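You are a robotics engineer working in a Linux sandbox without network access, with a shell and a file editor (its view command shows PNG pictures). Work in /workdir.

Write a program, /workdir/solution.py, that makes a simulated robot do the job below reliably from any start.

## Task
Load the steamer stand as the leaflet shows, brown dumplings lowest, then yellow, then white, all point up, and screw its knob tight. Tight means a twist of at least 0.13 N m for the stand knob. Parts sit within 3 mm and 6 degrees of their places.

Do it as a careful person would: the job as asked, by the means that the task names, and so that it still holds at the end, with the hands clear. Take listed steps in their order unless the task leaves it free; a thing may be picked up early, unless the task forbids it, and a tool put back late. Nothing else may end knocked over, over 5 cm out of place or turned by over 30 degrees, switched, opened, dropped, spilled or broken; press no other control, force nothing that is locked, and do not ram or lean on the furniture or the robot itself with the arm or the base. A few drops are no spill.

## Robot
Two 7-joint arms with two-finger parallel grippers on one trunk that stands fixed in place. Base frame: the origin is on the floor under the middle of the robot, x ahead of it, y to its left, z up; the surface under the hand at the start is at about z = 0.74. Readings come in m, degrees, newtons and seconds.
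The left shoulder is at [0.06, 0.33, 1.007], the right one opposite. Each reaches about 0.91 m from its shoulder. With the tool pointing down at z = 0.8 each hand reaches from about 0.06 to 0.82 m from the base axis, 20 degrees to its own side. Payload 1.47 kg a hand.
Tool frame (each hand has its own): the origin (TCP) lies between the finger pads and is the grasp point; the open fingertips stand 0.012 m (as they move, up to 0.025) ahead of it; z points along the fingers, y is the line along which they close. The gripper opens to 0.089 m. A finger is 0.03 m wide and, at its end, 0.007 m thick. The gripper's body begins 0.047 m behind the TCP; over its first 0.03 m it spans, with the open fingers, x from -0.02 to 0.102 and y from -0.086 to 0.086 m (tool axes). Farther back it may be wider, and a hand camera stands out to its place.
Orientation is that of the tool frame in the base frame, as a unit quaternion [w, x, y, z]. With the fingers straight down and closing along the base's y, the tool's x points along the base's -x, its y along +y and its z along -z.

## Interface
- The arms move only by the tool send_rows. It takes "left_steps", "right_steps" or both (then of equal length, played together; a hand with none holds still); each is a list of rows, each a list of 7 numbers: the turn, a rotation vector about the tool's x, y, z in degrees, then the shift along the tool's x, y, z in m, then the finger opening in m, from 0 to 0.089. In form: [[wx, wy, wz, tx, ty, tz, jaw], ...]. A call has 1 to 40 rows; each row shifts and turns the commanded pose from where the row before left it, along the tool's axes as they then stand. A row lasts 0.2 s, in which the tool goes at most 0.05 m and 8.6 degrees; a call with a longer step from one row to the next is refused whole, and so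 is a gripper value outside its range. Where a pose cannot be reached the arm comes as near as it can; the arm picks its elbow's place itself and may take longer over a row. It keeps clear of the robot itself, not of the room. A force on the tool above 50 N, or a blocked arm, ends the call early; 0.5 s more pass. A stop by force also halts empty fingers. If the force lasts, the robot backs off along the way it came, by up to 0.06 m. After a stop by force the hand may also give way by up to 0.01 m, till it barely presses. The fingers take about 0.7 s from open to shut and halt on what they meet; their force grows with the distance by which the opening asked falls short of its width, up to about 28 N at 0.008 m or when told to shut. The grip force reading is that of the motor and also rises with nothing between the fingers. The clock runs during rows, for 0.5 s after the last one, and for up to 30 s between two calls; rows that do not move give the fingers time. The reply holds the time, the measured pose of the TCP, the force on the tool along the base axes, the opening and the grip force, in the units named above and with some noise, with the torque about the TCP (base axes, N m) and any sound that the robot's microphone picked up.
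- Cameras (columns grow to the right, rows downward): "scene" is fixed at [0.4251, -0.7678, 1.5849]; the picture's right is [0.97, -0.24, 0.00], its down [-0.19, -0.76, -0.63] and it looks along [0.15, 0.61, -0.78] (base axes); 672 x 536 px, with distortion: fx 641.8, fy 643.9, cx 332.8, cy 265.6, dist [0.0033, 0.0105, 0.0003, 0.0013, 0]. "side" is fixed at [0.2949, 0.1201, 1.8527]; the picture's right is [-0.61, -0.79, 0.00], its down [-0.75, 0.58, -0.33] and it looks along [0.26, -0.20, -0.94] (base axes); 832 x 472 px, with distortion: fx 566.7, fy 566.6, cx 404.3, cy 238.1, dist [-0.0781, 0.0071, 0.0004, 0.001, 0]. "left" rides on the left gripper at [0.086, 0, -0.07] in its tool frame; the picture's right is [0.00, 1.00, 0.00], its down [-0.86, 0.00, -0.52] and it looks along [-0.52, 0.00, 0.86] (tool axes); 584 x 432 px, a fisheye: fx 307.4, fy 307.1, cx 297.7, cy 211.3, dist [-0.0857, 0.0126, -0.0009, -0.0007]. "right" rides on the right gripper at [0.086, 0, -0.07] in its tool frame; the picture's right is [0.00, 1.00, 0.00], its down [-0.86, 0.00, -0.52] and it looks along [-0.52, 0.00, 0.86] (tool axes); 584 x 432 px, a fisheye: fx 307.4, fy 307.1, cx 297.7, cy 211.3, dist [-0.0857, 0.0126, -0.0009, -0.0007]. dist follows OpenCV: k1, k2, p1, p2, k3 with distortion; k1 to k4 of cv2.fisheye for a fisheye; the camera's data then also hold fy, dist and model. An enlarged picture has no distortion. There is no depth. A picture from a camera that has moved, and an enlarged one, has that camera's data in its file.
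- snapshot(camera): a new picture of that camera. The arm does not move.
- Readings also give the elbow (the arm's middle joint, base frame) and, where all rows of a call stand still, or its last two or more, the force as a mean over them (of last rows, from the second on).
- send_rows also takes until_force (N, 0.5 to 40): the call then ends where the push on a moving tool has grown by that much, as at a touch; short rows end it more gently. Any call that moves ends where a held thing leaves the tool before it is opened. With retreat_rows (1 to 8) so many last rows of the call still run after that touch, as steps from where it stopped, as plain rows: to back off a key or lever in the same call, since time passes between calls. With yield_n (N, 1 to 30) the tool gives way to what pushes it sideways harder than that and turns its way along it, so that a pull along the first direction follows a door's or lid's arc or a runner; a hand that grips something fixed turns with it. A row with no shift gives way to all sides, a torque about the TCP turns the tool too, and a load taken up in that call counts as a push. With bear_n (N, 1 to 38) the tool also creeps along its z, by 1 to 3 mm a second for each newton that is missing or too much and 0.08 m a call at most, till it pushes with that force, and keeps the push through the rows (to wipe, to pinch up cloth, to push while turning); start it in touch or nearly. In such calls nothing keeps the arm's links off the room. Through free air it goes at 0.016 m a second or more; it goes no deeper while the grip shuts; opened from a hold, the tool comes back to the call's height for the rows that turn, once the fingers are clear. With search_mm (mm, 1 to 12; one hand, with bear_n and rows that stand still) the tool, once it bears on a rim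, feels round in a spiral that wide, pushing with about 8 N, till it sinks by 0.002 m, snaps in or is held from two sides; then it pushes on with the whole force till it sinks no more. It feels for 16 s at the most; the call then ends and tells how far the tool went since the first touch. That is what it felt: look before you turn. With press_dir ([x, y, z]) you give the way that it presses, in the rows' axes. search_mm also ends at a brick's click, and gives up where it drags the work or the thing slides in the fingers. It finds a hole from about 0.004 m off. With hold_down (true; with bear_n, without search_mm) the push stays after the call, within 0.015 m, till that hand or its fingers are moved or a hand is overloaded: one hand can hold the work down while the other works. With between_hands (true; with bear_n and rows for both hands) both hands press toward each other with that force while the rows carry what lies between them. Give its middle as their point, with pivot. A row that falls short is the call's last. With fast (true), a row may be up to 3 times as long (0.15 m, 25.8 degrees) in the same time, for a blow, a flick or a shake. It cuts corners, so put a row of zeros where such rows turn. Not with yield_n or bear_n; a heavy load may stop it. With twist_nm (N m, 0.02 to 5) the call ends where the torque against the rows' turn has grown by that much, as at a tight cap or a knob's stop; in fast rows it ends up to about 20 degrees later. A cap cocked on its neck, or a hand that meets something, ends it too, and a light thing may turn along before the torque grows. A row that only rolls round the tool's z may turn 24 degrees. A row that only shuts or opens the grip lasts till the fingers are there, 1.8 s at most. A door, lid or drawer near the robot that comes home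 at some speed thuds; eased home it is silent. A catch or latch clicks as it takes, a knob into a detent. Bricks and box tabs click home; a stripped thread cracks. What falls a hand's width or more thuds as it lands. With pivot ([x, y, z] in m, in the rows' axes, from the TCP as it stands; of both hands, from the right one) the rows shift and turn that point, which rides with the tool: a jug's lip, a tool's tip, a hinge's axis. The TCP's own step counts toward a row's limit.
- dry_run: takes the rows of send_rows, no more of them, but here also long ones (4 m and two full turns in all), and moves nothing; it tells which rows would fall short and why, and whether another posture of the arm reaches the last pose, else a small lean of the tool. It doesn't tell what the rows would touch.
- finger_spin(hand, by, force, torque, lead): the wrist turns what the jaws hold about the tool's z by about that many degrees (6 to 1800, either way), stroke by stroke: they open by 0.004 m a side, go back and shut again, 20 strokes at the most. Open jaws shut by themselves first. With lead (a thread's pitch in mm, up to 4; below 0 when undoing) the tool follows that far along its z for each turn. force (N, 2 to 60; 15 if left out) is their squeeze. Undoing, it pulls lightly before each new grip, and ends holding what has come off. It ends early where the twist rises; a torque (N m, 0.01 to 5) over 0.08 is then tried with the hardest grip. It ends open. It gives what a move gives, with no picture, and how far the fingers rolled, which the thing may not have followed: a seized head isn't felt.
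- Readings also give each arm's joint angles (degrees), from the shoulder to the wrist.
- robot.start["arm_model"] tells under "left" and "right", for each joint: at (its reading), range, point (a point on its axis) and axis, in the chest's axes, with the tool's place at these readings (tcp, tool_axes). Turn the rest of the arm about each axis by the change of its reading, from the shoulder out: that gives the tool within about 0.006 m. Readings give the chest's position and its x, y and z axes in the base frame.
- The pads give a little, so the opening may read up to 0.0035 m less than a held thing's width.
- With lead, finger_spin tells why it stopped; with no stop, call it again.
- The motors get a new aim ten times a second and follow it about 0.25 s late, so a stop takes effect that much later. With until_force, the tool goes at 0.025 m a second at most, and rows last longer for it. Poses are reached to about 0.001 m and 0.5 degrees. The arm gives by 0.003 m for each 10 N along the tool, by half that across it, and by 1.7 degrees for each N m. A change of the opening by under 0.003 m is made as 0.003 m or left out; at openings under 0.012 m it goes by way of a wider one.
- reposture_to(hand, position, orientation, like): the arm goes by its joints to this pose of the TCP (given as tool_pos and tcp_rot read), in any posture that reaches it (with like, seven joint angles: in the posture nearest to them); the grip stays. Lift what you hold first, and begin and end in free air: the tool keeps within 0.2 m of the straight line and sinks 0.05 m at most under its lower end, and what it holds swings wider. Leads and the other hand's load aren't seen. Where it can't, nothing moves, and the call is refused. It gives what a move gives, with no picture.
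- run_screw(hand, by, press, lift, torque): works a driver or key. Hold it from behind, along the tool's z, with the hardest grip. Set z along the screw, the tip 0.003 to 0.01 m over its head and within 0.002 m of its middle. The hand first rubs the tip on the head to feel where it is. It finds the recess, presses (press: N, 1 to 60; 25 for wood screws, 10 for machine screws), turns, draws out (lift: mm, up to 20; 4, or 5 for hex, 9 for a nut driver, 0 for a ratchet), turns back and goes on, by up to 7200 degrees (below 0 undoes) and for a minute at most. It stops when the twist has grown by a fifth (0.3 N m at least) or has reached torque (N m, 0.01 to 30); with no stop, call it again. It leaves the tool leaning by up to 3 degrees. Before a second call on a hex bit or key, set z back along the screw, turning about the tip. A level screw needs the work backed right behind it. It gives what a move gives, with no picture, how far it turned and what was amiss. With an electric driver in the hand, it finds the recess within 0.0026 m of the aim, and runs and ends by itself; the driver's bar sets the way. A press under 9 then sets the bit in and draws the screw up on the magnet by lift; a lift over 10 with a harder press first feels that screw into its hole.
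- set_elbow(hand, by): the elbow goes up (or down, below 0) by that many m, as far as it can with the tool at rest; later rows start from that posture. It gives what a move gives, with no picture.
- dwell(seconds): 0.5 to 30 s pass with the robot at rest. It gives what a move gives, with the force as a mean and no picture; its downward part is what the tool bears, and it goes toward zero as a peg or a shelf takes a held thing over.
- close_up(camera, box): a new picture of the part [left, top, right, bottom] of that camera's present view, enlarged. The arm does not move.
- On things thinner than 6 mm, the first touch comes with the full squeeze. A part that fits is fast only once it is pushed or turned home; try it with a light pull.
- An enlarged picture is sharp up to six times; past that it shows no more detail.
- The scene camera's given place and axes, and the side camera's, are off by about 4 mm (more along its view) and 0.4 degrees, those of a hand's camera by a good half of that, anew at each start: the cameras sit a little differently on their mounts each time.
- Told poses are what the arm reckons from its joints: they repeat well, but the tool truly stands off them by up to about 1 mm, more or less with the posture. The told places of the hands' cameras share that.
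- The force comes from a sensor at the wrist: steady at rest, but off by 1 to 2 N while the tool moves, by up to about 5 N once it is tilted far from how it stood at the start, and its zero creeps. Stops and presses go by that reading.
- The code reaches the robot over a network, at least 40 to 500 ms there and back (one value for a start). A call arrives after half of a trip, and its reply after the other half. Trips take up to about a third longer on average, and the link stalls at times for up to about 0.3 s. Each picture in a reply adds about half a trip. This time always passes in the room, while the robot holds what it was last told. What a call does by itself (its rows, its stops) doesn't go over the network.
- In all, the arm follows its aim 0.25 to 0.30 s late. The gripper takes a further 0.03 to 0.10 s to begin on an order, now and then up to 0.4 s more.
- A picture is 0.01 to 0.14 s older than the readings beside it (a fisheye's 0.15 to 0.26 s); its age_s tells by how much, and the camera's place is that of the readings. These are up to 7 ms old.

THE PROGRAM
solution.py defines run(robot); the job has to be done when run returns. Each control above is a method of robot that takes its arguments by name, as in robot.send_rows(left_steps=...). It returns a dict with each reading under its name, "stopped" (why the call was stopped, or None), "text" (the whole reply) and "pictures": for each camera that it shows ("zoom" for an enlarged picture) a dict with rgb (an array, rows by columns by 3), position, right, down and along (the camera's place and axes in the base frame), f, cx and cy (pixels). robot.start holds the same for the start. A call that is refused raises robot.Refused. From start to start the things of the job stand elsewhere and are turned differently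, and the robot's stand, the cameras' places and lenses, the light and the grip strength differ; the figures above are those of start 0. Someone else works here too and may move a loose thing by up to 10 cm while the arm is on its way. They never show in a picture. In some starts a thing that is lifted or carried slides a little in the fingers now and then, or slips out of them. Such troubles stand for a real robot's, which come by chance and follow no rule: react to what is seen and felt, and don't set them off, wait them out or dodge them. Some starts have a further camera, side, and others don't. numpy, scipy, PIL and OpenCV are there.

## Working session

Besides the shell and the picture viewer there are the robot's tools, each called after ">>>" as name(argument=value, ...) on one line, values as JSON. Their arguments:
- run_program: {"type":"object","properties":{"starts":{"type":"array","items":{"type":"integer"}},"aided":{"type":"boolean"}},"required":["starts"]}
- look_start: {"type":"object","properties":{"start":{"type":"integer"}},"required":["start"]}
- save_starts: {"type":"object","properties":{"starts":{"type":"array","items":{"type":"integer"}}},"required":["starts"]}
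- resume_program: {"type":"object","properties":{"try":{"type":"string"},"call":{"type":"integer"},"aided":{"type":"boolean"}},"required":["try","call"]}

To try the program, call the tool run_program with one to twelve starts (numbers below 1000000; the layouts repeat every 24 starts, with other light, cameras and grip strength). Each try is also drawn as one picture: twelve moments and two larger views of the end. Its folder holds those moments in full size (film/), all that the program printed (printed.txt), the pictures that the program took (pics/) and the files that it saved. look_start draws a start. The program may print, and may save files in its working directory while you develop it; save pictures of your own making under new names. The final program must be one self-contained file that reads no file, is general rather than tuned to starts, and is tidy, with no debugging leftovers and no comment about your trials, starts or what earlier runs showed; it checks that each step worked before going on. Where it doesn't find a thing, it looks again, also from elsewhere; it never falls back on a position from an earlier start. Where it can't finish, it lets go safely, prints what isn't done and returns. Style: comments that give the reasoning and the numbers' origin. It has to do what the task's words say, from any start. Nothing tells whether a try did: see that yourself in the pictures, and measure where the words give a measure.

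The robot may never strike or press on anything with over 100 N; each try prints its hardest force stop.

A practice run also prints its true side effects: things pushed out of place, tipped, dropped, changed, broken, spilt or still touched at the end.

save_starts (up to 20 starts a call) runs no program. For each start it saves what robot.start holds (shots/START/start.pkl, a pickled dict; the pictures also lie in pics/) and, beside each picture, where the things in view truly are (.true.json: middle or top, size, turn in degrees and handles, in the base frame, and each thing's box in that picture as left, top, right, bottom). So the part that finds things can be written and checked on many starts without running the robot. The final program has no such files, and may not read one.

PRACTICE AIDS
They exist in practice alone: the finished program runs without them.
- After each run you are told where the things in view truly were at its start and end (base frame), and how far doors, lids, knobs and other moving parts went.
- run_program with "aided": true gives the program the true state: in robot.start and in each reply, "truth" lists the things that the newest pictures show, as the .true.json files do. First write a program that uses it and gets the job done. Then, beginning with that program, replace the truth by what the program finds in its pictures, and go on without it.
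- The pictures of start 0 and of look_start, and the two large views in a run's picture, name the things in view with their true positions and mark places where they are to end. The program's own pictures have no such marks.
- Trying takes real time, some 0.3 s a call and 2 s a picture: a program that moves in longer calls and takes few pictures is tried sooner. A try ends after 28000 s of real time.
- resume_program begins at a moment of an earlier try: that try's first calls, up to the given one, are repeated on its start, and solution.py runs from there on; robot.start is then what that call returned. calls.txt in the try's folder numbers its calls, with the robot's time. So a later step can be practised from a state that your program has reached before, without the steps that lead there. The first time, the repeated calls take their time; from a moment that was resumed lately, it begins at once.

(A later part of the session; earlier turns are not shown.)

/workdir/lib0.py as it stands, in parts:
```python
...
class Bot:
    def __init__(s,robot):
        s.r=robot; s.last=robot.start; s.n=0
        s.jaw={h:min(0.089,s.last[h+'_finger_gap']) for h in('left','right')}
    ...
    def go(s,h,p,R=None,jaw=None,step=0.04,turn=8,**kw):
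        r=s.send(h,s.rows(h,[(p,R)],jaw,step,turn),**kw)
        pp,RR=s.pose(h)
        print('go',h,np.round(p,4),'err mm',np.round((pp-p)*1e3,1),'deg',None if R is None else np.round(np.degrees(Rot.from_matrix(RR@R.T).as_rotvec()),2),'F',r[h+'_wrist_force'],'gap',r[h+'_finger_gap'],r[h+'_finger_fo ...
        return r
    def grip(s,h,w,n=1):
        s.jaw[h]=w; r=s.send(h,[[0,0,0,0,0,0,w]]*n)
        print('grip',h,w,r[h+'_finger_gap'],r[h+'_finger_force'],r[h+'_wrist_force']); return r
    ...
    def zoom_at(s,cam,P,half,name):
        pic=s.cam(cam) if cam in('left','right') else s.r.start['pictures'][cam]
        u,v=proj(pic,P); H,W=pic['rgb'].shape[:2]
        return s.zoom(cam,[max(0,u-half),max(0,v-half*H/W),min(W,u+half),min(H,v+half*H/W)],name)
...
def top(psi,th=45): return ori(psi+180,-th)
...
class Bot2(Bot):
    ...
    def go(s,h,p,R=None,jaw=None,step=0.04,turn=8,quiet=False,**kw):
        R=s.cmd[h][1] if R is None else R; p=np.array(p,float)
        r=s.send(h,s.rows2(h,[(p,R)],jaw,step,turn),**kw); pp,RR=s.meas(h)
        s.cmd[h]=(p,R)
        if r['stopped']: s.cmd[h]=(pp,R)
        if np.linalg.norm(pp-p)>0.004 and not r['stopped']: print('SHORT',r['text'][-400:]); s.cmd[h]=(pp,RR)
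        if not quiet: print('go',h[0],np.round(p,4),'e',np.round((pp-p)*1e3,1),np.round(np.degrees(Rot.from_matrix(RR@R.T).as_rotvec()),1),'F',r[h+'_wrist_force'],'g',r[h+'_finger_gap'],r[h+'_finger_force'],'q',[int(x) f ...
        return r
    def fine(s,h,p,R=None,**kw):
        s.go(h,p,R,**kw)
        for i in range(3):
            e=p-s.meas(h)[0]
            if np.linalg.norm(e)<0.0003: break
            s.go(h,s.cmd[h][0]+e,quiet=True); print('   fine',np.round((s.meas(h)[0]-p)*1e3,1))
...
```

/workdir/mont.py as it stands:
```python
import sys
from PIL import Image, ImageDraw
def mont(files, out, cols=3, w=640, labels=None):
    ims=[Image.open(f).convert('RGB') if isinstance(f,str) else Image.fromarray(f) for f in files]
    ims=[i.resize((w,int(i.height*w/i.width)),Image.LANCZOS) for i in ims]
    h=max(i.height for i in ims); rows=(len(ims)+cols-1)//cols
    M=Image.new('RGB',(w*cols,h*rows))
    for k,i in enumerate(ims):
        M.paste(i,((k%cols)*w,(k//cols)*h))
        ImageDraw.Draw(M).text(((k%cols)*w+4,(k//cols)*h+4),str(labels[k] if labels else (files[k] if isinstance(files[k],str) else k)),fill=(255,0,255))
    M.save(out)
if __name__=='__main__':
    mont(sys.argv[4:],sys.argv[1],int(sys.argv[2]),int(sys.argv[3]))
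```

>>> run_program(starts=[0], aided=true)

```text
start 0: the program ran to its end; ended at 533 s after 385 calls; force stops 0; side effects: none; picture: runs/007_start0/film.png
truly, at the start (base frame, m): steamer stand middle [0.645, -0.067, 0.819], turned -99.0 degrees; steamer plate middle [0.534, 0.206, 0.755], turned -87.0 degrees; brown dumpling middle [0.496, -0.224, 0.759], turned 87.0 degrees; brown dumpling middle [0.577, -0.298, 0.759], turned 127.0 degrees; brown dumpling middle [0.863, -0.427, 0.755], turned 159.0 degrees; spacer sleeve middle [0.465, -0.446, 0.755], turned 87.0 degrees; steamer plate middle [0.668, 0.293, 0.755], turned -87.0 degrees; yellow dumpling middle [0.581, -0.228, 0.759], turned 96.0 degrees; yellow dumpling middle [0.752, -0.227, 0.755], turned 174.0 degrees; yellow dumpling middle [0.489, -0.364, 0.759], turned 176.0 degrees; spacer sleeve middle [0.531, -0.449, 0.755], turned 87.0 degrees; steamer plate middle [0.676, 0.133, 0.755], turned -87.0 degrees; white dumpling middle [0.65, -0.303, 0.759], turned -157.0 degrees; white dumpling middle [0.492, -0.294, 0.759], turned 145.0 degrees; white dumpling middle [0.574, -0.368, 0.759], turned -175.0 degrees; spacer sleeve middle [0.597, -0.452, 0.755], turned 87.0 degrees
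truly, at the end (base frame, m): steamer stand middle [0.645, -0.067, 0.819], turned -99.0 degrees; steamer plate middle [0.645, -0.067, 0.765], turned -126.0 degrees; brown dumpling middle [0.675, -0.091, 0.772], turned 129.0 degrees; brown dumpling middle [0.649, -0.031, 0.772], turned 93.0 degrees; brown dumpling middle [0.611, -0.083, 0.772], turned -171.0 degrees; spacer sleeve middle [0.645, -0.067, 0.787], turned 98.0 degrees; steamer plate middle [0.644, -0.067, 0.809], turned -126.0 degrees; yellow dumpling middle [0.674, -0.092, 0.816], turned 165.0 degrees; yellow dumpling middle [0.649, -0.031, 0.816], turned 131.0 degrees; yellow dumpling middle [0.611, -0.082, 0.816], turned 179.0 degrees; steamer plate middle [0.645, -0.067, 0.853], turned -127.0 degrees; white dumpling middle [0.675, -0.091, 0.86], turned -82.0 degrees; white dumpling middle [0.649, -0.031, 0.86], turned 82.0 degrees; white dumpling middle [0.609, -0.084, 0.86], turned -146.0 degrees; spacer sleeve middle [0.645, -0.068, 0.875], turned 69.0 degrees; stand knob middle [0.641, -0.452, 0.758], turned 65.0 degrees
] F [-0.2, 0.0, -1.1] g 0.0285 3.2 q [-86, -71, 103, 97, 38, 40, 50]
   fine [ 0.6 -0.2  0.1]
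   fine [-0.5 -0.   0.2]
   fine [-0.4 -0.1  0.2]
grip right 0.036 0.0365 0.0 [0.1, 0.2, -0.5]
  -> [(array([ 0.2, -0.3,  5. ]), 0)]
go r [ 0.5652 -0.3673  0.8211] e [-1.2  0.4  0.5] [-0.4  0.  -0.5] F [-0.2, 0.1, -0.6] g 0.0604 0.2 q [29, 23, -38, 150, -18, -37, 23]
go r [ 0.5652 -0.3673  0.7761] e [-1.2  0.   0.1] [-0.4 -0.1 -0.5] F [-0.4, 0.4, -0.7] g 0.0445 0.1 q [27, 34, -35, 148, -17, -45, 26]
   fine [-0.2 -0.5  0.3]
   fine [0.1 0.8 0.1]
   fine [ 0.  -0.5 -1. ]
grip right 0.027 0.0289 3.2 [-0.7, 0.5, -0.2]
go r [ 0.6027 -0.086   0.95  ] e [ 1.3 -0.1 -0.6] [-0.   0.1 -0.6] F [-0.7, 0.9, -0.7] g 0.0289 2.7 q [29, 8, -4, 133, 5, -6, -3]
go r [ 0.6027 -0.086   0.9031] e [ 1.7  0.6 -1.5] [-0.1  0.2 -0.6] F [-0.8, 0.3, -0.6] g 0.0289 2.8 q [24, 14, 0, 134, 5, -13, -3]
go r [ 0.6027 -0.086   0.8831] e [ 0.9  0.5 -1. ] [-0.1  0.2 -0.6] F [-0.1, 0.4, 0.0] g 0.0289 2.8 q [24, 17, 1, 134, 4, -17, -3]
   fine [ 0.6 -0.2  0.2]
   fine [ 0.5 -0.2  0.1]
   fine [-0.7  0.1 -0.1]
grip right 0.036 0.0365 0.1 [-0.4, 0.5, -0.3]
  -> [(array([-0.8, -0.6,  5. ]), 0)]
go r [ 0.6386 -0.0699  0.9452] e [ 1.6  0.5 -0.4] [ 0.   0.2 -0.6] F [-0.3, 0.5, -0.5] g 0.0505 0.1 q [28, 15, -3, 124, 6, -4, -4]
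   fine [ 0.  -0.3 -0.8]
   fine [ 0.2 -0.1  0.4]
   fine [ 0.2 -0.2  0.4]
go r [ 0.592  -0.457   0.8142] e [-1.4  0.6  1. ] [-0.3 -0.3 -0.5] F [-0.4, 0.5, -0.5] g 0.0505 0.1 q [-86, 48, 64, 126, 7, 17, -86]
go r [ 0.592  -0.457   0.7842] e [-1.9  0.5  0.4] [-0.2 -0.1 -0.5] F [-0.5, 0.7, -0.3] g 0.0304 0.1 q [-83, 51, 60, 126, 5, 14, -88]
   fine [ 0.1 -0.   0.6]
   fine [ 0.2 -0.1  0.7]
   fine [ 0.2 -0.1 -0.5]
grip right 0.0 0.0156 28.0 [-0.6, 0.6, -0.1]
go r [ 0.6386 -0.0699  0.9442] e [ 1.3  1.1 -1.2] [-0.2  0.3 -0.4] F [-0.9, 0.6, -0.8] g 0.0156 27.5 q [25, 15, -1, 124, -2, -4, 3]
   fine [-0.2  0.2 -0.4]
   fine [ 0.4 -0.5  0.8]
   fine [ 0.4 -0.4 -0. ]
STOP stopped in row 9 (right hand): the force on the tool changed by as much as was asked; the commanded pose now lies on the row's line, as far along as the tool got
go r [ 0.637  -0.0706  0.9012] e [1.3 0.8 9. ] [-0.2  0.3 -0.4] F [-0.4, 0.7, -0.4] g 0.0156 28.5 q [25, 19, -2, 125, -2, -9, 3]
seat err [-2.82370848e-04  8.51905417e-05  5.95044180e-03]
grip right 0.026 0.0255 0.1 [-0.4, 0.7, -0.4]
go r [ 0.6382 -0.445   0.828 ] e [-2.3 -0.5  1.7] [-0.3 -0.  -0.5] F [-0.5, 0.4, -0.6] g 0.0699 0.1 q [-32, 27, 15, 134, -18, -24, -1]
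```

```bash
cd /workdir/runs/007_start0; grep -i "short\|stop\|seat\|->\|^plate\|^rep" printed.txt | cut -c1-170; tail -3 calls.txt; python3 ../../mont.py /workdir/m1.png 5 384 tip1.png tip2.png tipr0.png tipr1.png tipr2.png p1_b.png p2_b.png sl0_b.png sl1_b.png sl2_b.png d00_a.png d02_a.png d00_h.png d01_z.png d22_h.png full0.png full2.png sl0.png knob.png p1.png
```

```text
rep right None [0.5498, -0.33, 1.0001] [-0.8, -17.7, 1.0, 151.5, 1.0, 1.2, -0.6] 3.9
rep left None [0.5501, 0.3296, 0.9996] [-1.0, -17.6, 1.3, 151.6, 1.2, 0.9, -0.6] 7.6
plate -38.79261999700287
STOP stopped in row 31 (left hand): the force on the tool changed by as much as was asked; the commanded pose now lies on the row's line, as far along as the tool got
seat err [ 0.00075788  0.00021685 -0.00064956]
  -> [(array([-0.4, -1.1,  5. ]), 0)]
  -> [(array([ 0.2, -0.3,  5. ]), 0)]
  -> [(array([0.2, 0.4, 5. ]), 0)]
STOP stopped in row 4 (right hand): the force on the tool changed by as much as was asked; the commanded pose now lies on the row's line, as far along as the tool got
seat err [-7.82370848e-04 -1.14809458e-04  1.20850442e-01]
plate -38.79261999700287
STOP stopped in row 3 (left hand): the force on the tool changed by as much as was asked; the commanded pose now lies on the row's line, as far along as the tool got
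seat err [0.00065788 0.00051685 0.09875044]
  -> [(array([-0.4, -3.1,  5. ]), 0)]
  -> [(array([ 0.2, -1.3,  5. ]), 0)]
  -> [(array([1.2, 0.4, 5. ]), 0)]
STOP stopped in row 3 (right hand): the force on the tool changed by as much as was asked; the commanded pose now lies on the row's line, as far along as the tool got
seat err [-3.82370848e-04  8.51905417e-05  7.73504418e-02]
plate -38.79261999700287
STOP stopped in row 7 (left hand): the force on the tool changed by as much as was asked; the commanded pose now lies on the row's line, as far along as the tool got
seat err [-5.42124185e-04  1.68517062e-05  3.91504418e-02]
  -> [(array([-0.4, -2.1,  5. ]), 0)]
  -> [(array([ 0.2, -0.3,  5. ]), 0)]
  -> [(array([-0.8, -0.6,  5. ]), 0)]
STOP stopped in row 9 (right hand): the force on the tool changed by as much as was asked; the commanded pose now lies on the row's line, as far along as the tool got
seat err [-2.82370848e-04  8.51905417e-05  5.95044180e-03]
383 529.8 s send_rows
384 532.9 s send_rows
385 533.1 s close_up
```

View /workdir/m1.png

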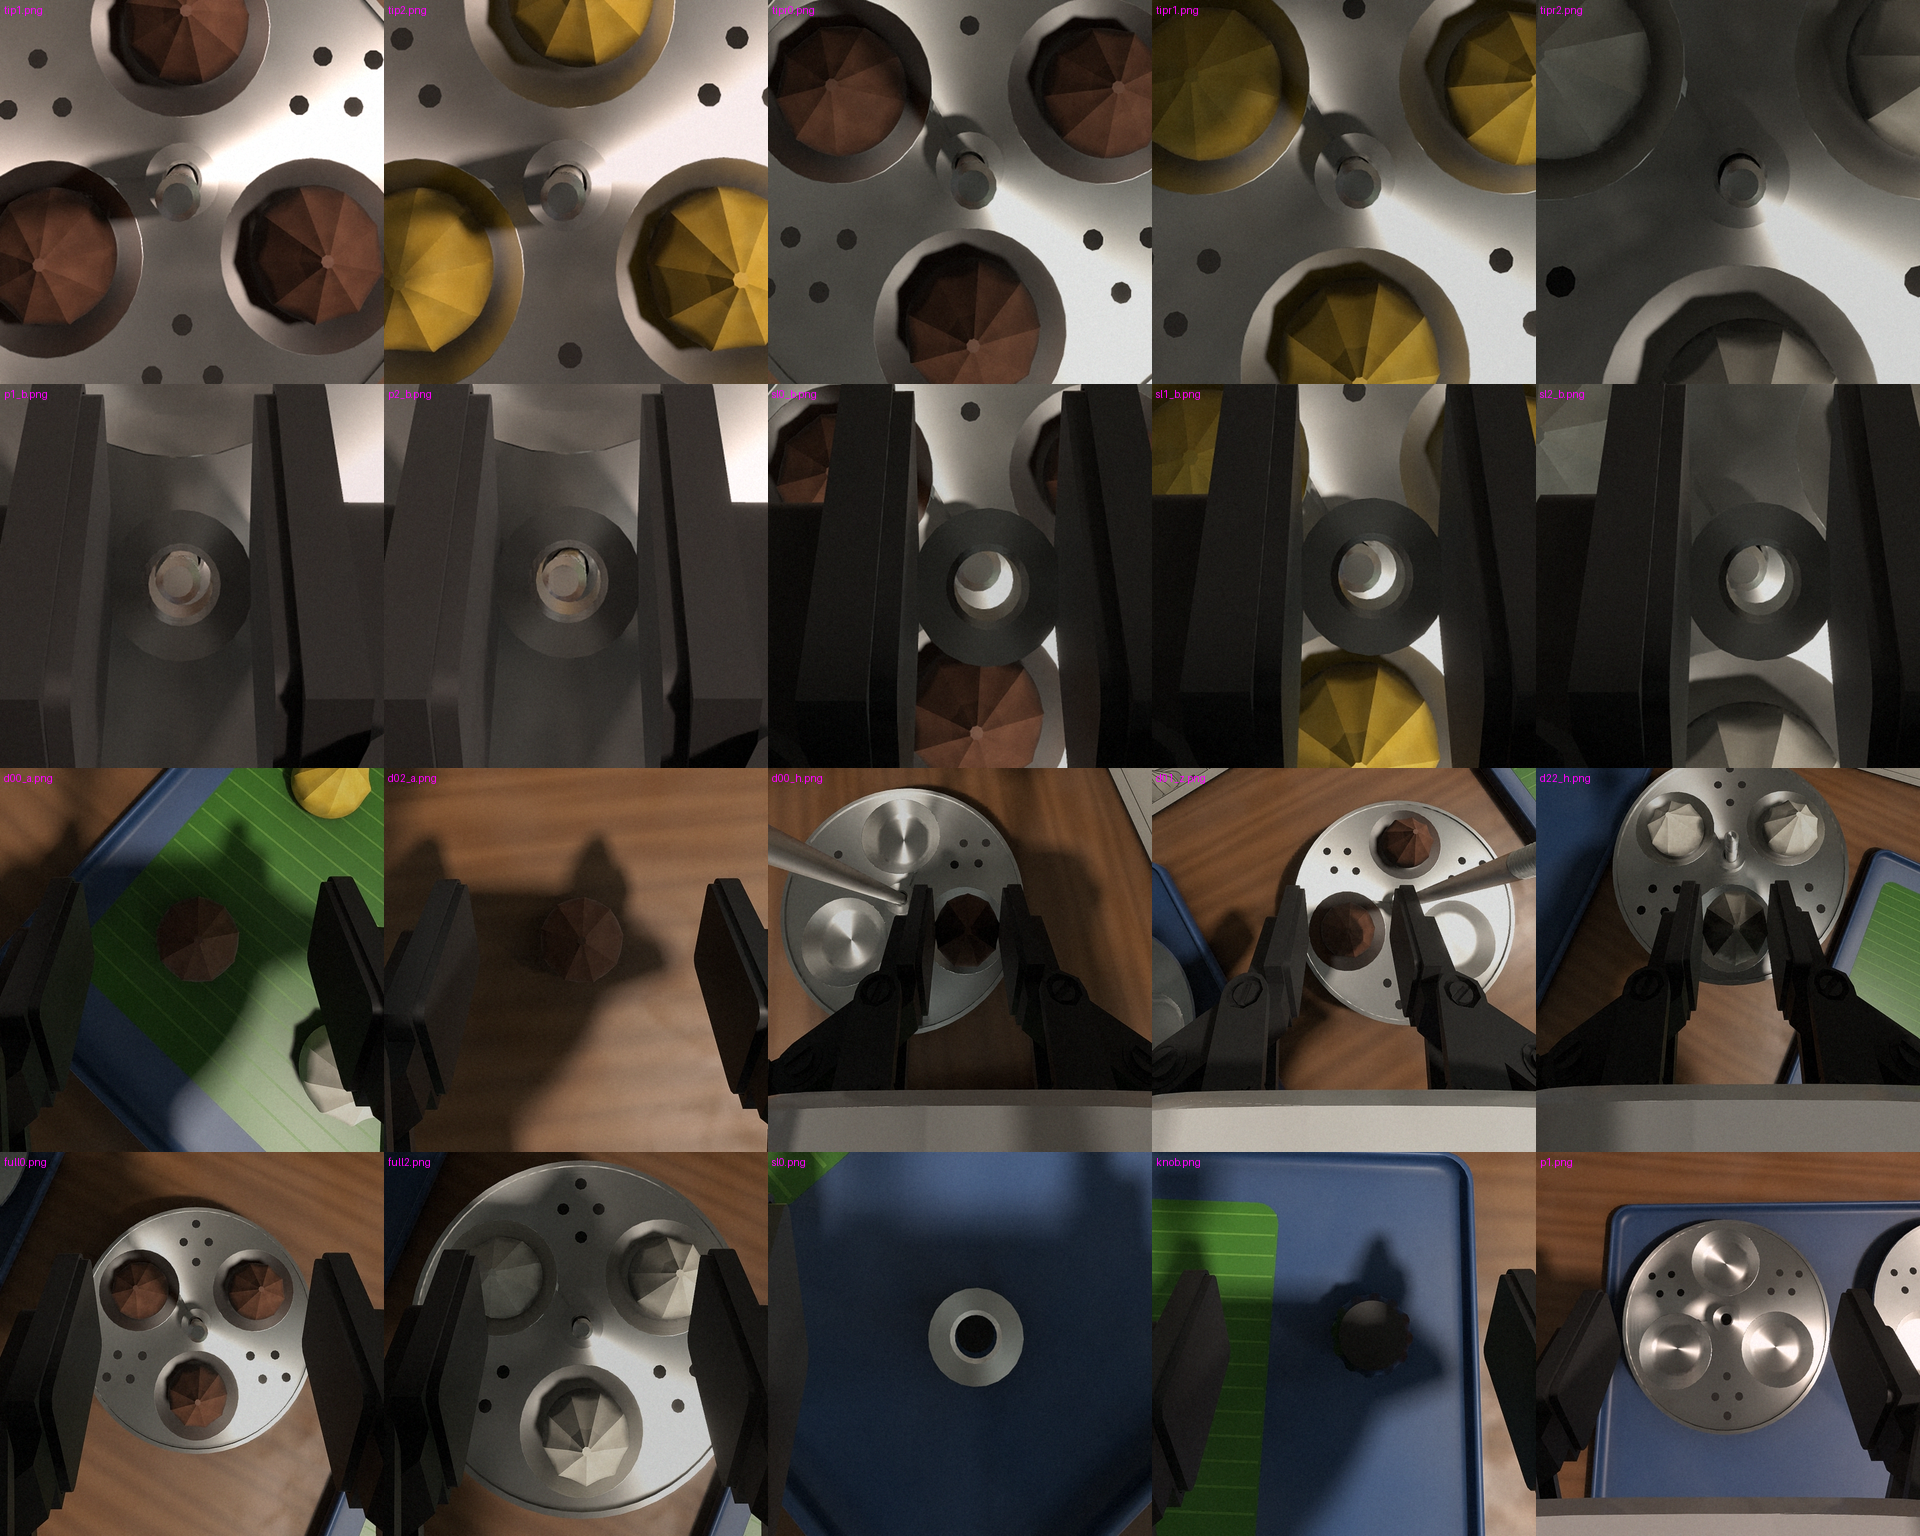

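```bash
cd /workdir
cat > exp/e6.py <<'EOF'
def run(robot):
    b=Bot2(robot); T=robot.start
    st=np.array([0.645,-0.067,0.74]); tip=st+0.159*U
    K=np.array([0.641,-0.452,0.758]); R=top(0,0)
    b.go('right',K+0.12*U,R,jaw=0.05); b.fine('right',K+0.018*U,R)
    b.grip('right',0.0); b.go('right',K+0.05*U,step=0.01)
    R=top(25,0)
    b.go('right',[0.55,-0.15,1.0],R)
    b.go('left',[0.52,0.05,0.93],top(-90,100)); b.zoom_at('left',[0.55,-0.15,0.98],48,'k0')
    b.go('left',[0.5,0.25,1.0],top(-45,45))
    hov=tip+(0.032+0.005)*U
    b.go('right',hov+0.03*U,R); b.fine('right',hov,R); b.zoom_at('right',tip,60,'k1')
    r=b.go('right',hov-0.02*U,step=0.002,until_force=3); print(r['text'])
    b.zoom_at('right',tip,60,'k2');b.zoom_at('scene',tip,60,'k3')
    for i in range(5):
        r=robot.finger_spin(hand='right',by=1080,force=15,torque=0.18,lead=1.25); b.last=r
        print('\n'.join(l for l in r['text'].split('\n') if not l.startswith(('left','chest'))))
        print([(t['name'],t['centre'],t['yaw']) for t in robot.snapshot(camera='right')['truth'] if 'stand' in t['name'] or 'plate' in t['name']])
        b.zoom_at('right',tip,60,f'k4{i}')
        if r['stopped']: break
EOF
cat lib0.py exp/e6.py > solution.py
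```

```text
(no output)
```

>>> resume_program(try="007_start0", call=385, aided=true)

```text
start 0: the program crashed; ended at 549 s after 9 calls; force stops 0; side effects: st knob is still touched; picture: runs/008_start0/film.png
truly, at the start (base frame, m): steamer stand middle [0.645, -0.067, 0.819], turned -99.0 degrees; steamer plate middle [0.534, 0.206, 0.755], turned -87.0 degrees; brown dumpling middle [0.496, -0.224, 0.759], turned 87.0 degrees; brown dumpling middle [0.577, -0.298, 0.759], turned 127.0 degrees; brown dumpling middle [0.863, -0.427, 0.755], turned 159.0 degrees; spacer sleeve middle [0.465, -0.446, 0.755], turned 87.0 degrees; steamer plate middle [0.668, 0.293, 0.755], turned -87.0 degrees; yellow dumpling middle [0.581, -0.228, 0.759], turned 96.0 degrees; yellow dumpling middle [0.752, -0.227, 0.755], turned 174.0 degrees; yellow dumpling middle [0.489, -0.364, 0.759], turned 176.0 degrees; spacer sleeve middle [0.531, -0.449, 0.755], turned 87.0 degrees; steamer plate middle [0.676, 0.133, 0.755], turned -87.0 degrees; white dumpling middle [0.65, -0.303, 0.759], turned -157.0 degrees; white dumpling middle [0.492, -0.294, 0.759], turned 145.0 degrees; white dumpling middle [0.574, -0.368, 0.759], turned -175.0 degrees; spacer sleeve middle [0.597, -0.452, 0.755], turned 87.0 degrees
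truly, at the end (base frame, m): steamer stand middle [0.645, -0.067, 0.819], turned -99.0 degrees; steamer plate middle [0.645, -0.067, 0.765], turned -126.0 degrees; brown dumpling middle [0.675, -0.091, 0.772], turned 129.0 degrees; brown dumpling middle [0.649, -0.031, 0.772], turned 93.0 degrees; brown dumpling middle [0.611, -0.083, 0.772], turned -171.0 degrees; spacer sleeve middle [0.645, -0.067, 0.787], turned 98.0 degrees; steamer plate middle [0.644, -0.067, 0.809], turned -126.0 degrees; yellow dumpling middle [0.674, -0.092, 0.816], turned 165.0 degrees; yellow dumpling middle [0.649, -0.031, 0.816], turned 131.0 degrees; yellow dumpling middle [0.611, -0.082, 0.816], turned 179.0 degrees; spacer sleeve middle [0.644, -0.067, 0.831], turned 87.0 degrees; steamer plate middle [0.645, -0.067, 0.853], turned -127.0 degrees; white dumpling middle [0.675, -0.091, 0.86], turned -82.0 degrees; white dumpling middle [0.649, -0.031, 0.86], turned 82.0 degrees; white dumpling middle [0.609, -0.084, 0.86], turned -146.0 degrees; spacer sleeve middle [0.645, -0.068, 0.875], turned 69.0 degrees
go r [ 0.641 -0.452  0.878] e [-0.3 -0.9  0.4] [ 0.1  0.1 -0.1] F [0.1, 0.0, 0.5] g 0.0502 0.1 q [-36, 32, 30, 92, -17, 60, 0]
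go r [ 0.641 -0.452  0.776] e [-0.4  0.1 -0.1] [0.1 0.1 0. ] F [-0.2, 0.0, -0.3] g 0.0502 0.1 q [-34, 41, 27, 96, -23, 48, 2]
   fine [-0.3 -0.1  0.3]
   fine [-0.3 -0.1  0.3]
   fine [ 0.8 -0.1  0.3]
grip right 0.0 0.03 27.8 [0.4, -0.3, -0.2]
go r [ 0.641 -0.452  0.808] e [-0.6  0.6  0.2] [ 0.1 -0.   0. ] F [0.6, 0.0, -0.8] g 0.03 27.7 q [-35, 37, 28, 96, -21, 51, 1]
go r [ 0.55 -0.15  1.  ] e [-0.7 -0.9  1.1] [ 0.1  0.2 -0. ] F [0.5, -0.6, -0.7] g 0.03 28.0 q [-23, 12, 48, 100, -9, 71, 2]
go l [0.52 0.05 0.93] e [ 0.   0.3 -0.1] [ 0.  -0.1 -0.2] F [-0.4, 1.4, -0.4] g 0.0262 0.0 q [112, -115, -99, 126, -19, 31, -91]
Traceback (most recent call last):
  File "solution.py", line 132, in run
    b.go('left',[0.52,0.05,0.93],top(-90,100)); b.zoom_at('left',[0.55,-0.15,0.98],48,'k0')
                                                ~~~~~~~~~^^^^^^^^^^^^^^^^^^^^^^^^^^^^^^^^^^
  File "solution.py", line 55, in zoom_at
    pic=s.cam(cam) if cam in('left','right') else s.r.start['pictures'][cam]
        ~~~~~^^^^^
  File "solution.py", line 51, in cam
    pic=dict(s.r.start['pictures'][h]); p,R=s.pose(h)
             ~~~~~~~~~~~~~~~~~~~~~^^^
KeyError: 'left'
```

```bash
cd /workdir; python3 - <<'EOF'
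s=open('lib0.py').read()
s=s.replace("s.r=robot; s.last=robot.start; s.n=0","s.r=robot; s.last=robot.start; s.n=0; s.P0={c:robot.start['pictures'].get(c) or robot.snapshot(camera=c)['pictures'][c] for c in('left','right','scene')}")
s=s.replace("s.r.start['pictures'][h]","s.P0[h]").replace("s.r.start['pictures'][cam]","s.P0[cam]")
open('lib0.py','w').write(s)
EOF
cat lib0.py exp/e6.py > solution.py
```

```text
(no output)
```

>>> resume_program(try="007_start0", call=385, aided=true)

```text
start 0: the program ran to its end; ended at 897 s after 38 calls; force stops 0; side effects: none; picture: runs/009_start0/film.png
truly, at the start (base frame, m): steamer stand middle [0.645, -0.067, 0.819], turned -99.0 degrees; steamer plate middle [0.534, 0.206, 0.755], turned -87.0 degrees; brown dumpling middle [0.496, -0.224, 0.759], turned 87.0 degrees; brown dumpling middle [0.577, -0.298, 0.759], turned 127.0 degrees; brown dumpling middle [0.863, -0.427, 0.755], turned 159.0 degrees; spacer sleeve middle [0.465, -0.446, 0.755], turned 87.0 degrees; steamer plate middle [0.668, 0.293, 0.755], turned -87.0 degrees; yellow dumpling middle [0.581, -0.228, 0.759], turned 96.0 degrees; yellow dumpling middle [0.752, -0.227, 0.755], turned 174.0 degrees; yellow dumpling middle [0.489, -0.364, 0.759], turned 176.0 degrees; spacer sleeve middle [0.531, -0.449, 0.755], turned 87.0 degrees; steamer plate middle [0.676, 0.133, 0.755], turned -87.0 degrees; white dumpling middle [0.65, -0.303, 0.759], turned -157.0 degrees; white dumpling middle [0.492, -0.294, 0.759], turned 145.0 degrees; white dumpling middle [0.574, -0.368, 0.759], turned -175.0 degrees; spacer sleeve middle [0.597, -0.452, 0.755], turned 87.0 degrees
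truly, at the end (base frame, m): steamer stand middle [0.649, -0.063, 0.819], turned -108.0 degrees; steamer plate middle [0.649, -0.063, 0.765], turned -136.0 degrees; brown dumpling middle [0.679, -0.09, 0.772], turned 128.0 degrees; brown dumpling middle [0.657, -0.025, 0.772], turned 89.0 degrees; brown dumpling middle [0.611, -0.076, 0.772], turned -172.0 degrees; steamer plate middle [0.648, -0.063, 0.809], turned -137.0 degrees; yellow dumpling middle [0.678, -0.091, 0.816], turned 164.0 degrees; yellow dumpling middle [0.657, -0.027, 0.816], turned 129.0 degrees; yellow dumpling middle [0.61, -0.075, 0.816], turned 179.0 degrees; steamer plate middle [0.649, -0.063, 0.853], turned -137.0 degrees; white dumpling middle [0.678, -0.09, 0.86], turned -83.0 degrees; white dumpling middle [0.658, -0.026, 0.86], turned 82.0 degrees; white dumpling middle [0.61, -0.074, 0.86], turned -151.0 degrees; spacer sleeve middle [0.649, -0.063, 0.875], turned 59.0 degrees; stand knob middle [0.649, -0.063, 0.9], turned -5.0 degrees; steamer leaflet middle [0.901, -0.115, 0.873], turned -85.0 degrees
 -0.375, 0.927, 0.002]
right_wrist_force: [-0.1, -0.2, -0.1]
right_mean force: [0.2, -0.21, -0.13]
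right_wrist_torque: [0.02, -0.04, 0.0]
right_finger_gap: 0.0448
right_finger_force: 0.0
right_joint angles: [35.8, 38.7, -17.7, 71.9, 11.9, 71.1, 154.0]
right_elbow: [0.249, -0.2129, 1.2049]
fingers rolled: 910.0
strokes: 6
[('steamer stand', [0.648, -0.065, 0.819], -120.0), ('steamer plate', [0.648, -0.065, 0.765], -147.0), ('steamer plate', [0.648, -0.065, 0.809], -148.0), ('steamer plate', [0.648, -0.065, 0.853], -148.0), ('stand knob', [0.648, -0.065, 0.901], -71.0)]
time_s: 765.1
right_tool_pos: [0.6463, -0.0644, 0.9179]
right_tcp_rot: [0.001, 0.87, -0.493, 0.005]
right_wrist_force: [0.5, 0.0, 0.1]
right_mean force: [0.26, -0.13, -0.12]
right_wrist_torque: [-0.01, 0.06, 0.0]
right_finger_gap: 0.0448
right_finger_force: 0.1
right_joint angles: [28.3, 37.1, -5.7, 73.1, 3.2, 69.7, 81.8]
right_elbow: [0.2549, -0.2309, 1.2089]
fingers rolled: 823.0
strokes: 7
[('steamer stand', [0.646, -0.065, 0.819], 35.0), ('steamer plate', [0.646, -0.064, 0.765], 8.0), ('steamer plate', [0.647, -0.065, 0.809], 8.0), ('steamer plate', [0.646, -0.065, 0.853], 7.0), ('stand knob', [0.646, -0.065, 0.9], 150.0)]
time_s: 832.9
right_tool_pos: [0.6475, -0.0635, 0.917]
right_tcp_rot: [0.0, -0.35, 0.937, 0.003]
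right_wrist_force: [0.4, -0.3, -0.1]
right_mean force: [0.34, -0.33, -0.01]
right_wrist_torque: [0.03, 0.04, 0.0]
right_finger_gap: 0.0448
right_finger_force: 0.0
right_joint angles: [37.1, 39.1, -19.4, 71.8, 13.1, 71.2, 156.5]
right_elbow: [0.2492, -0.2092, 1.2029]
fingers rolled: 980.0
strokes: 6
[('steamer stand', [0.647, -0.064, 0.819], 147.0), ('steamer plate', [0.647, -0.064, 0.765], 120.0), ('steamer plate', [0.647, -0.063, 0.809], 119.0), ('steamer plate', [0.648, -0.064, 0.853], 118.0), ('stand knob', [0.647, -0.064, 0.9], -107.0)]
time_s: 896.0
right_tool_pos: [0.6481, -0.0635, 0.9178]
right_tcp_rot: [0.006, -0.347, 0.938, 0.0]
right_wrist_force: [0.2, -0.3, -0.4]
right_mean force: [0.16, -0.36, -0.3]
right_wrist_torque: [0.03, 0.01, 0.0]
right_finger_gap: 0.0445
right_finger_force: 0.0
right_joint angles: [37.4, 38.6, -19.5, 72.7, 12.8, 70.2, 157.1]
right_elbow: [0.2469, -0.2101, 1.205]
fingers rolled: 540.0
strokes: 6
[('steamer stand', [0.649, -0.063, 0.819], -108.0), ('steamer plate', [0.649, -0.063, 0.765], -136.0), ('steamer plate', [0.648, -0.063, 0.809], -137.0), ('steamer plate', [0.649, -0.063, 0.853], -137.0), ('stand knob', [0.649, -0.063, 0.9], -5.0)]
```

```bash
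cd /workdir/runs/009_start0; grep -v "joint\|elbow\|tcp_rot\|^left" printed.txt | cut -c1-260 | head -75; python3 ../../mont.py /workdir/m1.png 4 450 k0.png k1.png k2.png k3.png k40.png k41.png k42.png k44.png
```

```text
go r [ 0.641 -0.452  0.878] e [-0.9 -1.   0.1] [0.2 0.3 0. ] F [0.2, -0.2, -0.1] g 0.0502 0.0 q [-36, 32, 30, 92, -18, 60, 0]
go r [ 0.641 -0.452  0.776] e [-0.5 -0.5  0.7] [0.2 0.3 0. ] F [0.4, -0.2, 0.1] g 0.0502 0.1 q [-35, 41, 27, 96, -23, 49, 2]
   fine [ 0.3  0.3 -1. ]
   fine [-0.8  0.9  0.2]
   fine [0.5 0.3 0.2]
grip right 0.0 0.03 28.0 [0.3, -0.2, -0.2]
go r [ 0.641 -0.452  0.808] e [-1.   0.6  0.4] [0.2 0.1 0. ] F [0.2, -0.3, -0.6] g 0.03 28.1 q [-35, 37, 29, 96, -22, 52, 1]
go r [ 0.55 -0.15  1.  ] e [-0.5 -1.1  0.9] [ 0.2  0.2 -0. ] F [0.2, -0.1, -0.3] g 0.03 27.5 q [-24, 12, 48, 100, -9, 71, 2]
go l [0.52 0.05 0.93] e [ 0.5 -0.1  0.1] [-0.2  0.1 -0.2] F [-0.9, 1.5, 0.2] g 0.0262 0.1 q [112, -115, -99, 126, -19, 31, -91]
go l [0.5  0.25 1.  ] e [ 0.1  0.1 -0.1] [-0.2  0.1  0.1] F [0.3, 1.1, -0.1] g 0.0262 0.1 q [59, -41, -57, 151, -10, 19, -37]
go r [ 0.645 -0.067  0.966] e [-0.8 -0.5  1.5] [ 0.2  0.  -0. ] F [0.1, 0.1, -0.4] g 0.03 27.5 q [0, 41, 40, 66, -26, 81, 12]
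go r [ 0.645 -0.067  0.936] e [-0.5 -0.6  3.7] [ 0.2 -0.1 -0. ] F [0.3, 0.1, 0.1] g 0.03 28.2 q [-2, 42, 42, 70, -28, 77, 13]
   fine [-0.8  1.2 -1.9]
   fine [ 0.4 -0.3 -0.4]
   fine [ 0.4 -0.2 -0.4]
STOP stopped in row 8 (right hand): the force on the tool changed by as much as was asked; the commanded pose now lies on the row's line, as far along as the tool got
go r [ 0.645 -0.067  0.916] e [-0.4 -0.3  7.4] [ 0.2  0.2 -0. ] F [1.2, -0.6, -3.3] g 0.03 27.7 q [-2, 43, 42, 71, -28, 75, 13]
time_s: 564.6
right_tool_pos: [0.6446, -0.0673, 0.9234]
right_wrist_force: [1.2, -0.6, -3.3]
right_wrist_torque: [0.13, 0.0, 0.0]
right_finger_gap: 0.03
right_finger_force: 27.7
chest position: [0.0001, -0.0, 1.007]
chest axes: [[1.0, 0.0, -0.0001], [0.0, 1.0, 0.0], [0.0001, 0.0, 1.0]]
stopped in row 8 (right hand): the force on the tool changed by as much as was asked; the commanded pose now lies on the row's line, as far along as the tool got
time_s: 629.1
right_tool_pos: [0.6468, -0.0651, 0.9217]
right_wrist_force: [0.3, -0.3, 0.1]
right_mean force: [0.25, -0.15, -0.07]
right_wrist_torque: [0.04, 0.02, 0.0]
right_finger_gap: 0.0448
right_finger_force: 0.2
fingers rolled: 1050.0
strokes: 7
[('steamer stand', [0.647, -0.066, 0.819], -118.0), ('steamer plate', [0.647, -0.066, 0.765], -145.0), ('steamer plate', [0.646, -0.066, 0.809], -145.0), ('steamer plate', [0.647, -0.066, 0.853], -146.0), ('stand knob', [0.647, -0.066, 0.903], 119.0)]
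time_s: 691.9
right_tool_pos: [0.6481, -0.0649, 0.9191]
right_wrist_force: [-0.1, -0.2, -0.1]
right_mean force: [0.2, -0.21, -0.13]
right_wrist_torque: [0.02, -0.04, 0.0]
right_finger_gap: 0.0448
right_finger_force: 0.0
fingers rolled: 910.0
strokes: 6
[('steamer stand', [0.648, -0.065, 0.819], -120.0), ('steamer plate', [0.648, -0.065, 0.765], -147.0), ('steamer plate', [0.648, -0.065, 0.809], -148.0), ('steamer plate', [0.648, -0.065, 0.853], -148.0), ('stand knob', [0.648, -0.065, 0.901], -71.0)]
time_s: 765.1
right_tool_pos: [0.6463, -0.0644, 0.9179]
right_wrist_force: [0.5, 0.0, 0.1]
right_mean force: [0.26, -0.13, -0.12]
right_wrist_torque: [-0.01, 0.06, 0.0]
right_finger_gap: 0.0448
right_finger_force: 0.1
fingers rolled: 823.0
strokes: 7
[('steamer stand', [0.646, -0.065, 0.819], 35.0), ('steamer plate', [0.646, -0.064, 0.765], 8.0), ('steamer plate', [0.647, -0.065, 0.809], 8.0), ('steamer plate', [0.646, -0.065, 0.853], 7.0), ('stand knob', [0.646, -0.065, 0.9], 150.0)]
time_s: 832.9
right_tool_pos: [0.6475, -0.0635, 0.917]
right_wrist_force: [0.4, -0.3, -0.1]
right_mean force: [0.34, -0.33, -0.01]
right_wrist_torque: [0.03, 0.04, 0.0]
right_finger_gap: 0.0448
right_finger_force: 0.0
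fingers rolled: 980.0
strokes: 6
[('steamer stand', [0.647, -0.064, 0.819], 147.0), ('steamer plate', [0.647, -0.064, 0.765], 120.0), ('steamer plate', [0.647, -0.063, 0.809], 119.0), ('steamer plate', [0.648, -0.064, 0.853], 118.0), ('stand knob', [0.647, -0.064, 0.9], -107.0)]
time_s: 896.0
right_tool_pos: [0.6481, -0.0635, 0.9178]
right_wrist_force: [0.2, -0.3, -0.4]
right_mean force: [0.16, -0.36, -0.3]
right_wrist_torque: [0.03, 0.01, 0.0]
right_finger_gap: 0.0445
right_finger_force: 0.0
fingers rolled: 540.0
strokes: 6
```

View /workdir/m1.png

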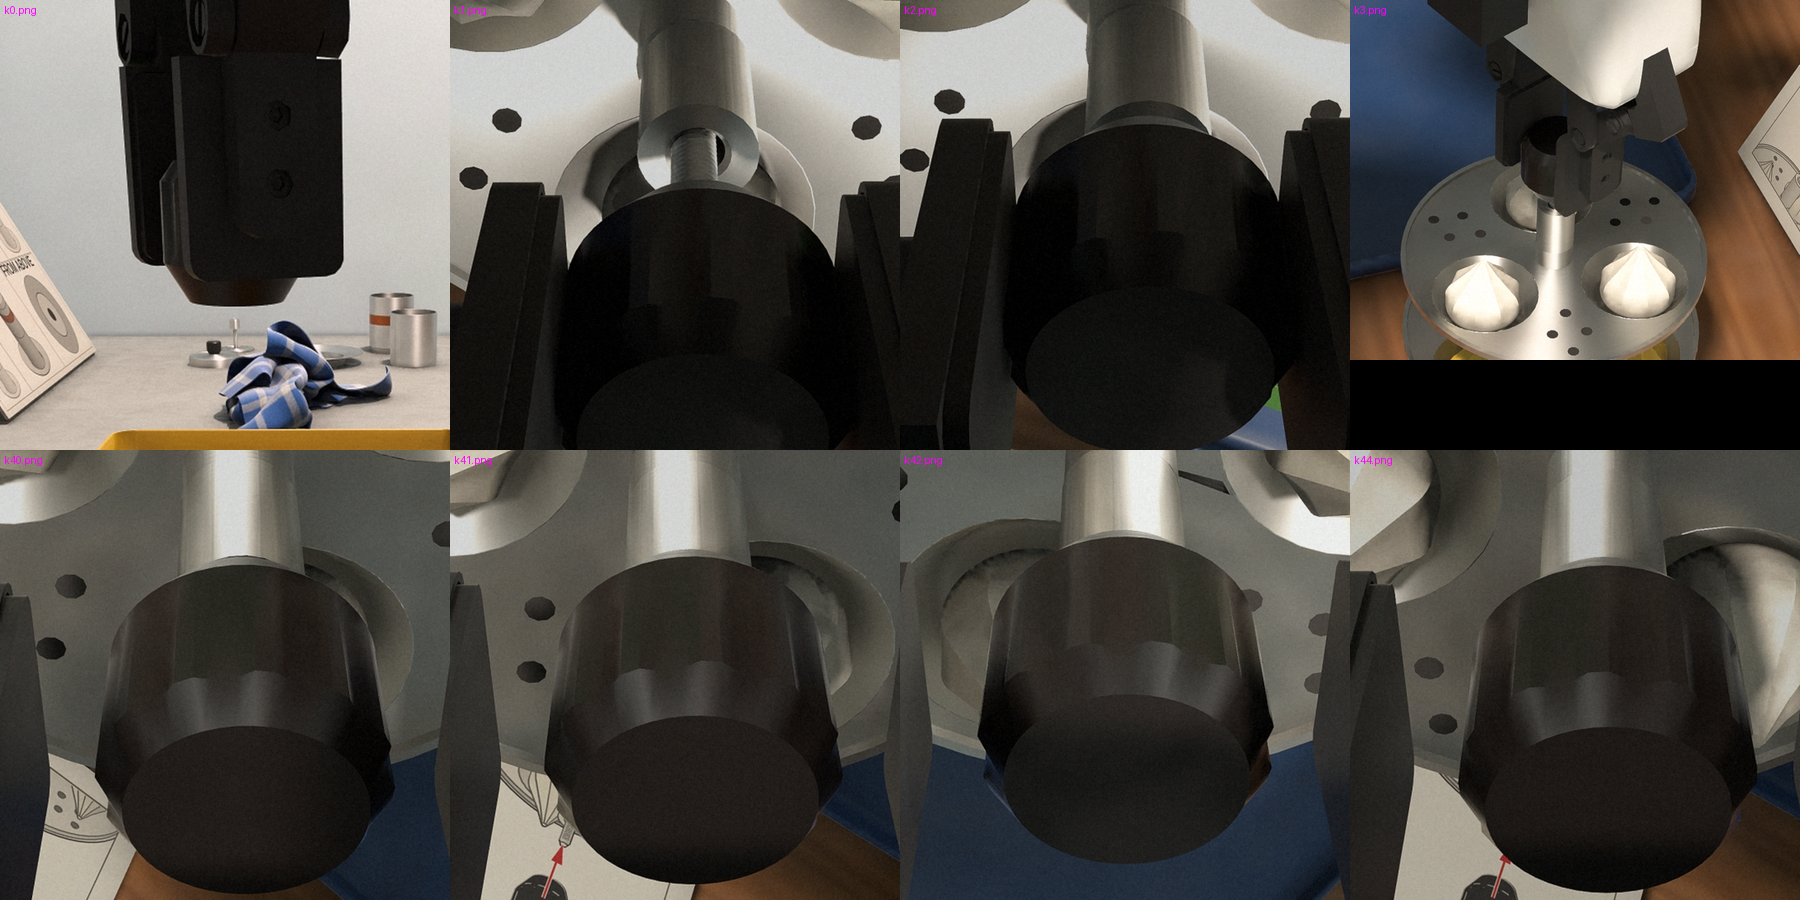

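```bash
cd /workdir; sed -n '384,412p' runs/009_start0/calls.txt | tr '\n' ';'
cat > exp/e7.py <<'EOF'
def run(robot):
    b=Bot2(robot); T=robot.start
    def st(tag):
        r=b.last; print(tag,r['time_s'],r['stopped'] and r['stopped'][:90],r['right_tool_pos'],'F',r['right_wrist_force'],'M',r['right_wrist_torque'],r['right_finger_gap'],r['right_finger_force'],'j7',r['right_joint angles'][6])
    def tr(): print([(t['name'],t['centre'],t['yaw']) for t in robot.snapshot(camera='right')['truth'] if 'stand' in t['name']])
    def rows(rr,**kw): b.last=robot.send_rows(right_steps=rr,**kw)
    st('begin'); tr()
    for k in range(12):
        rows([[0,0,0,0,0,0,0.0]]*2); st('grip')
        j=b.last['right_joint angles'][6]; n=int((140-j)//20)
        rows([[0,0,20,0,0,0,0.0]]*n,bear_n=10,twist_nm=0.1); st('turn'); tr()
        if b.last['stopped']:
            print(b.last['text'][-300:])
            for tw in (0.05,0.05,0.05):
                rows([[0,0,2,0,0,0,0.0]]*15,bear_n=15,twist_nm=tw); st('tight'); tr()
            break
        rows([[0,0,0,0,0,0,0.042]]); st('open')
        j=b.last['right_joint angles'][6]; n=int((j+140)//20)
        rows([[0,0,-20,0,0,0,0.042]]*n); st('back')
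    rows([[0,0,0,0,0,0,0.045]]); st('open'); tr()
    rows([[0,0,0,0,0,-0.02,0.045]]*2); st('up'); tr()
EOF
cat lib0.py exp/e7.py > solution.py
```

```text
384 532.9 s send_rows;385 533.1 s close_up;386 533.4 s snapshot;387 533.7 s snapshot;388 534.0 s snapshot;389 536.9 s send_rows;390 538.3 s send_rows;391 540.0 s send_rows;392 541.0 s send_rows;393 541.9 s send_rows;394 543.1 s send_rows;395 544.6 s send_rows;396 548.2 s send_rows;397 551.5 s send_rows;398 551.8 s close_up;399 554.7 s send_rows;400 557.1 s send_rows;401 558.1 s send_rows;402 559.8 s send_rows;403 560.8 s send_rows;404 561.7 s send_rows;405 561.9 s close_up;406 564.6 s send_rows;407 564.8 s close_up;408 565.4 s close_up;409 629.1 s finger_spin;410 629.3 s snapshot;411 629.6 s close_up;412 691.9 s finger_spin;
```

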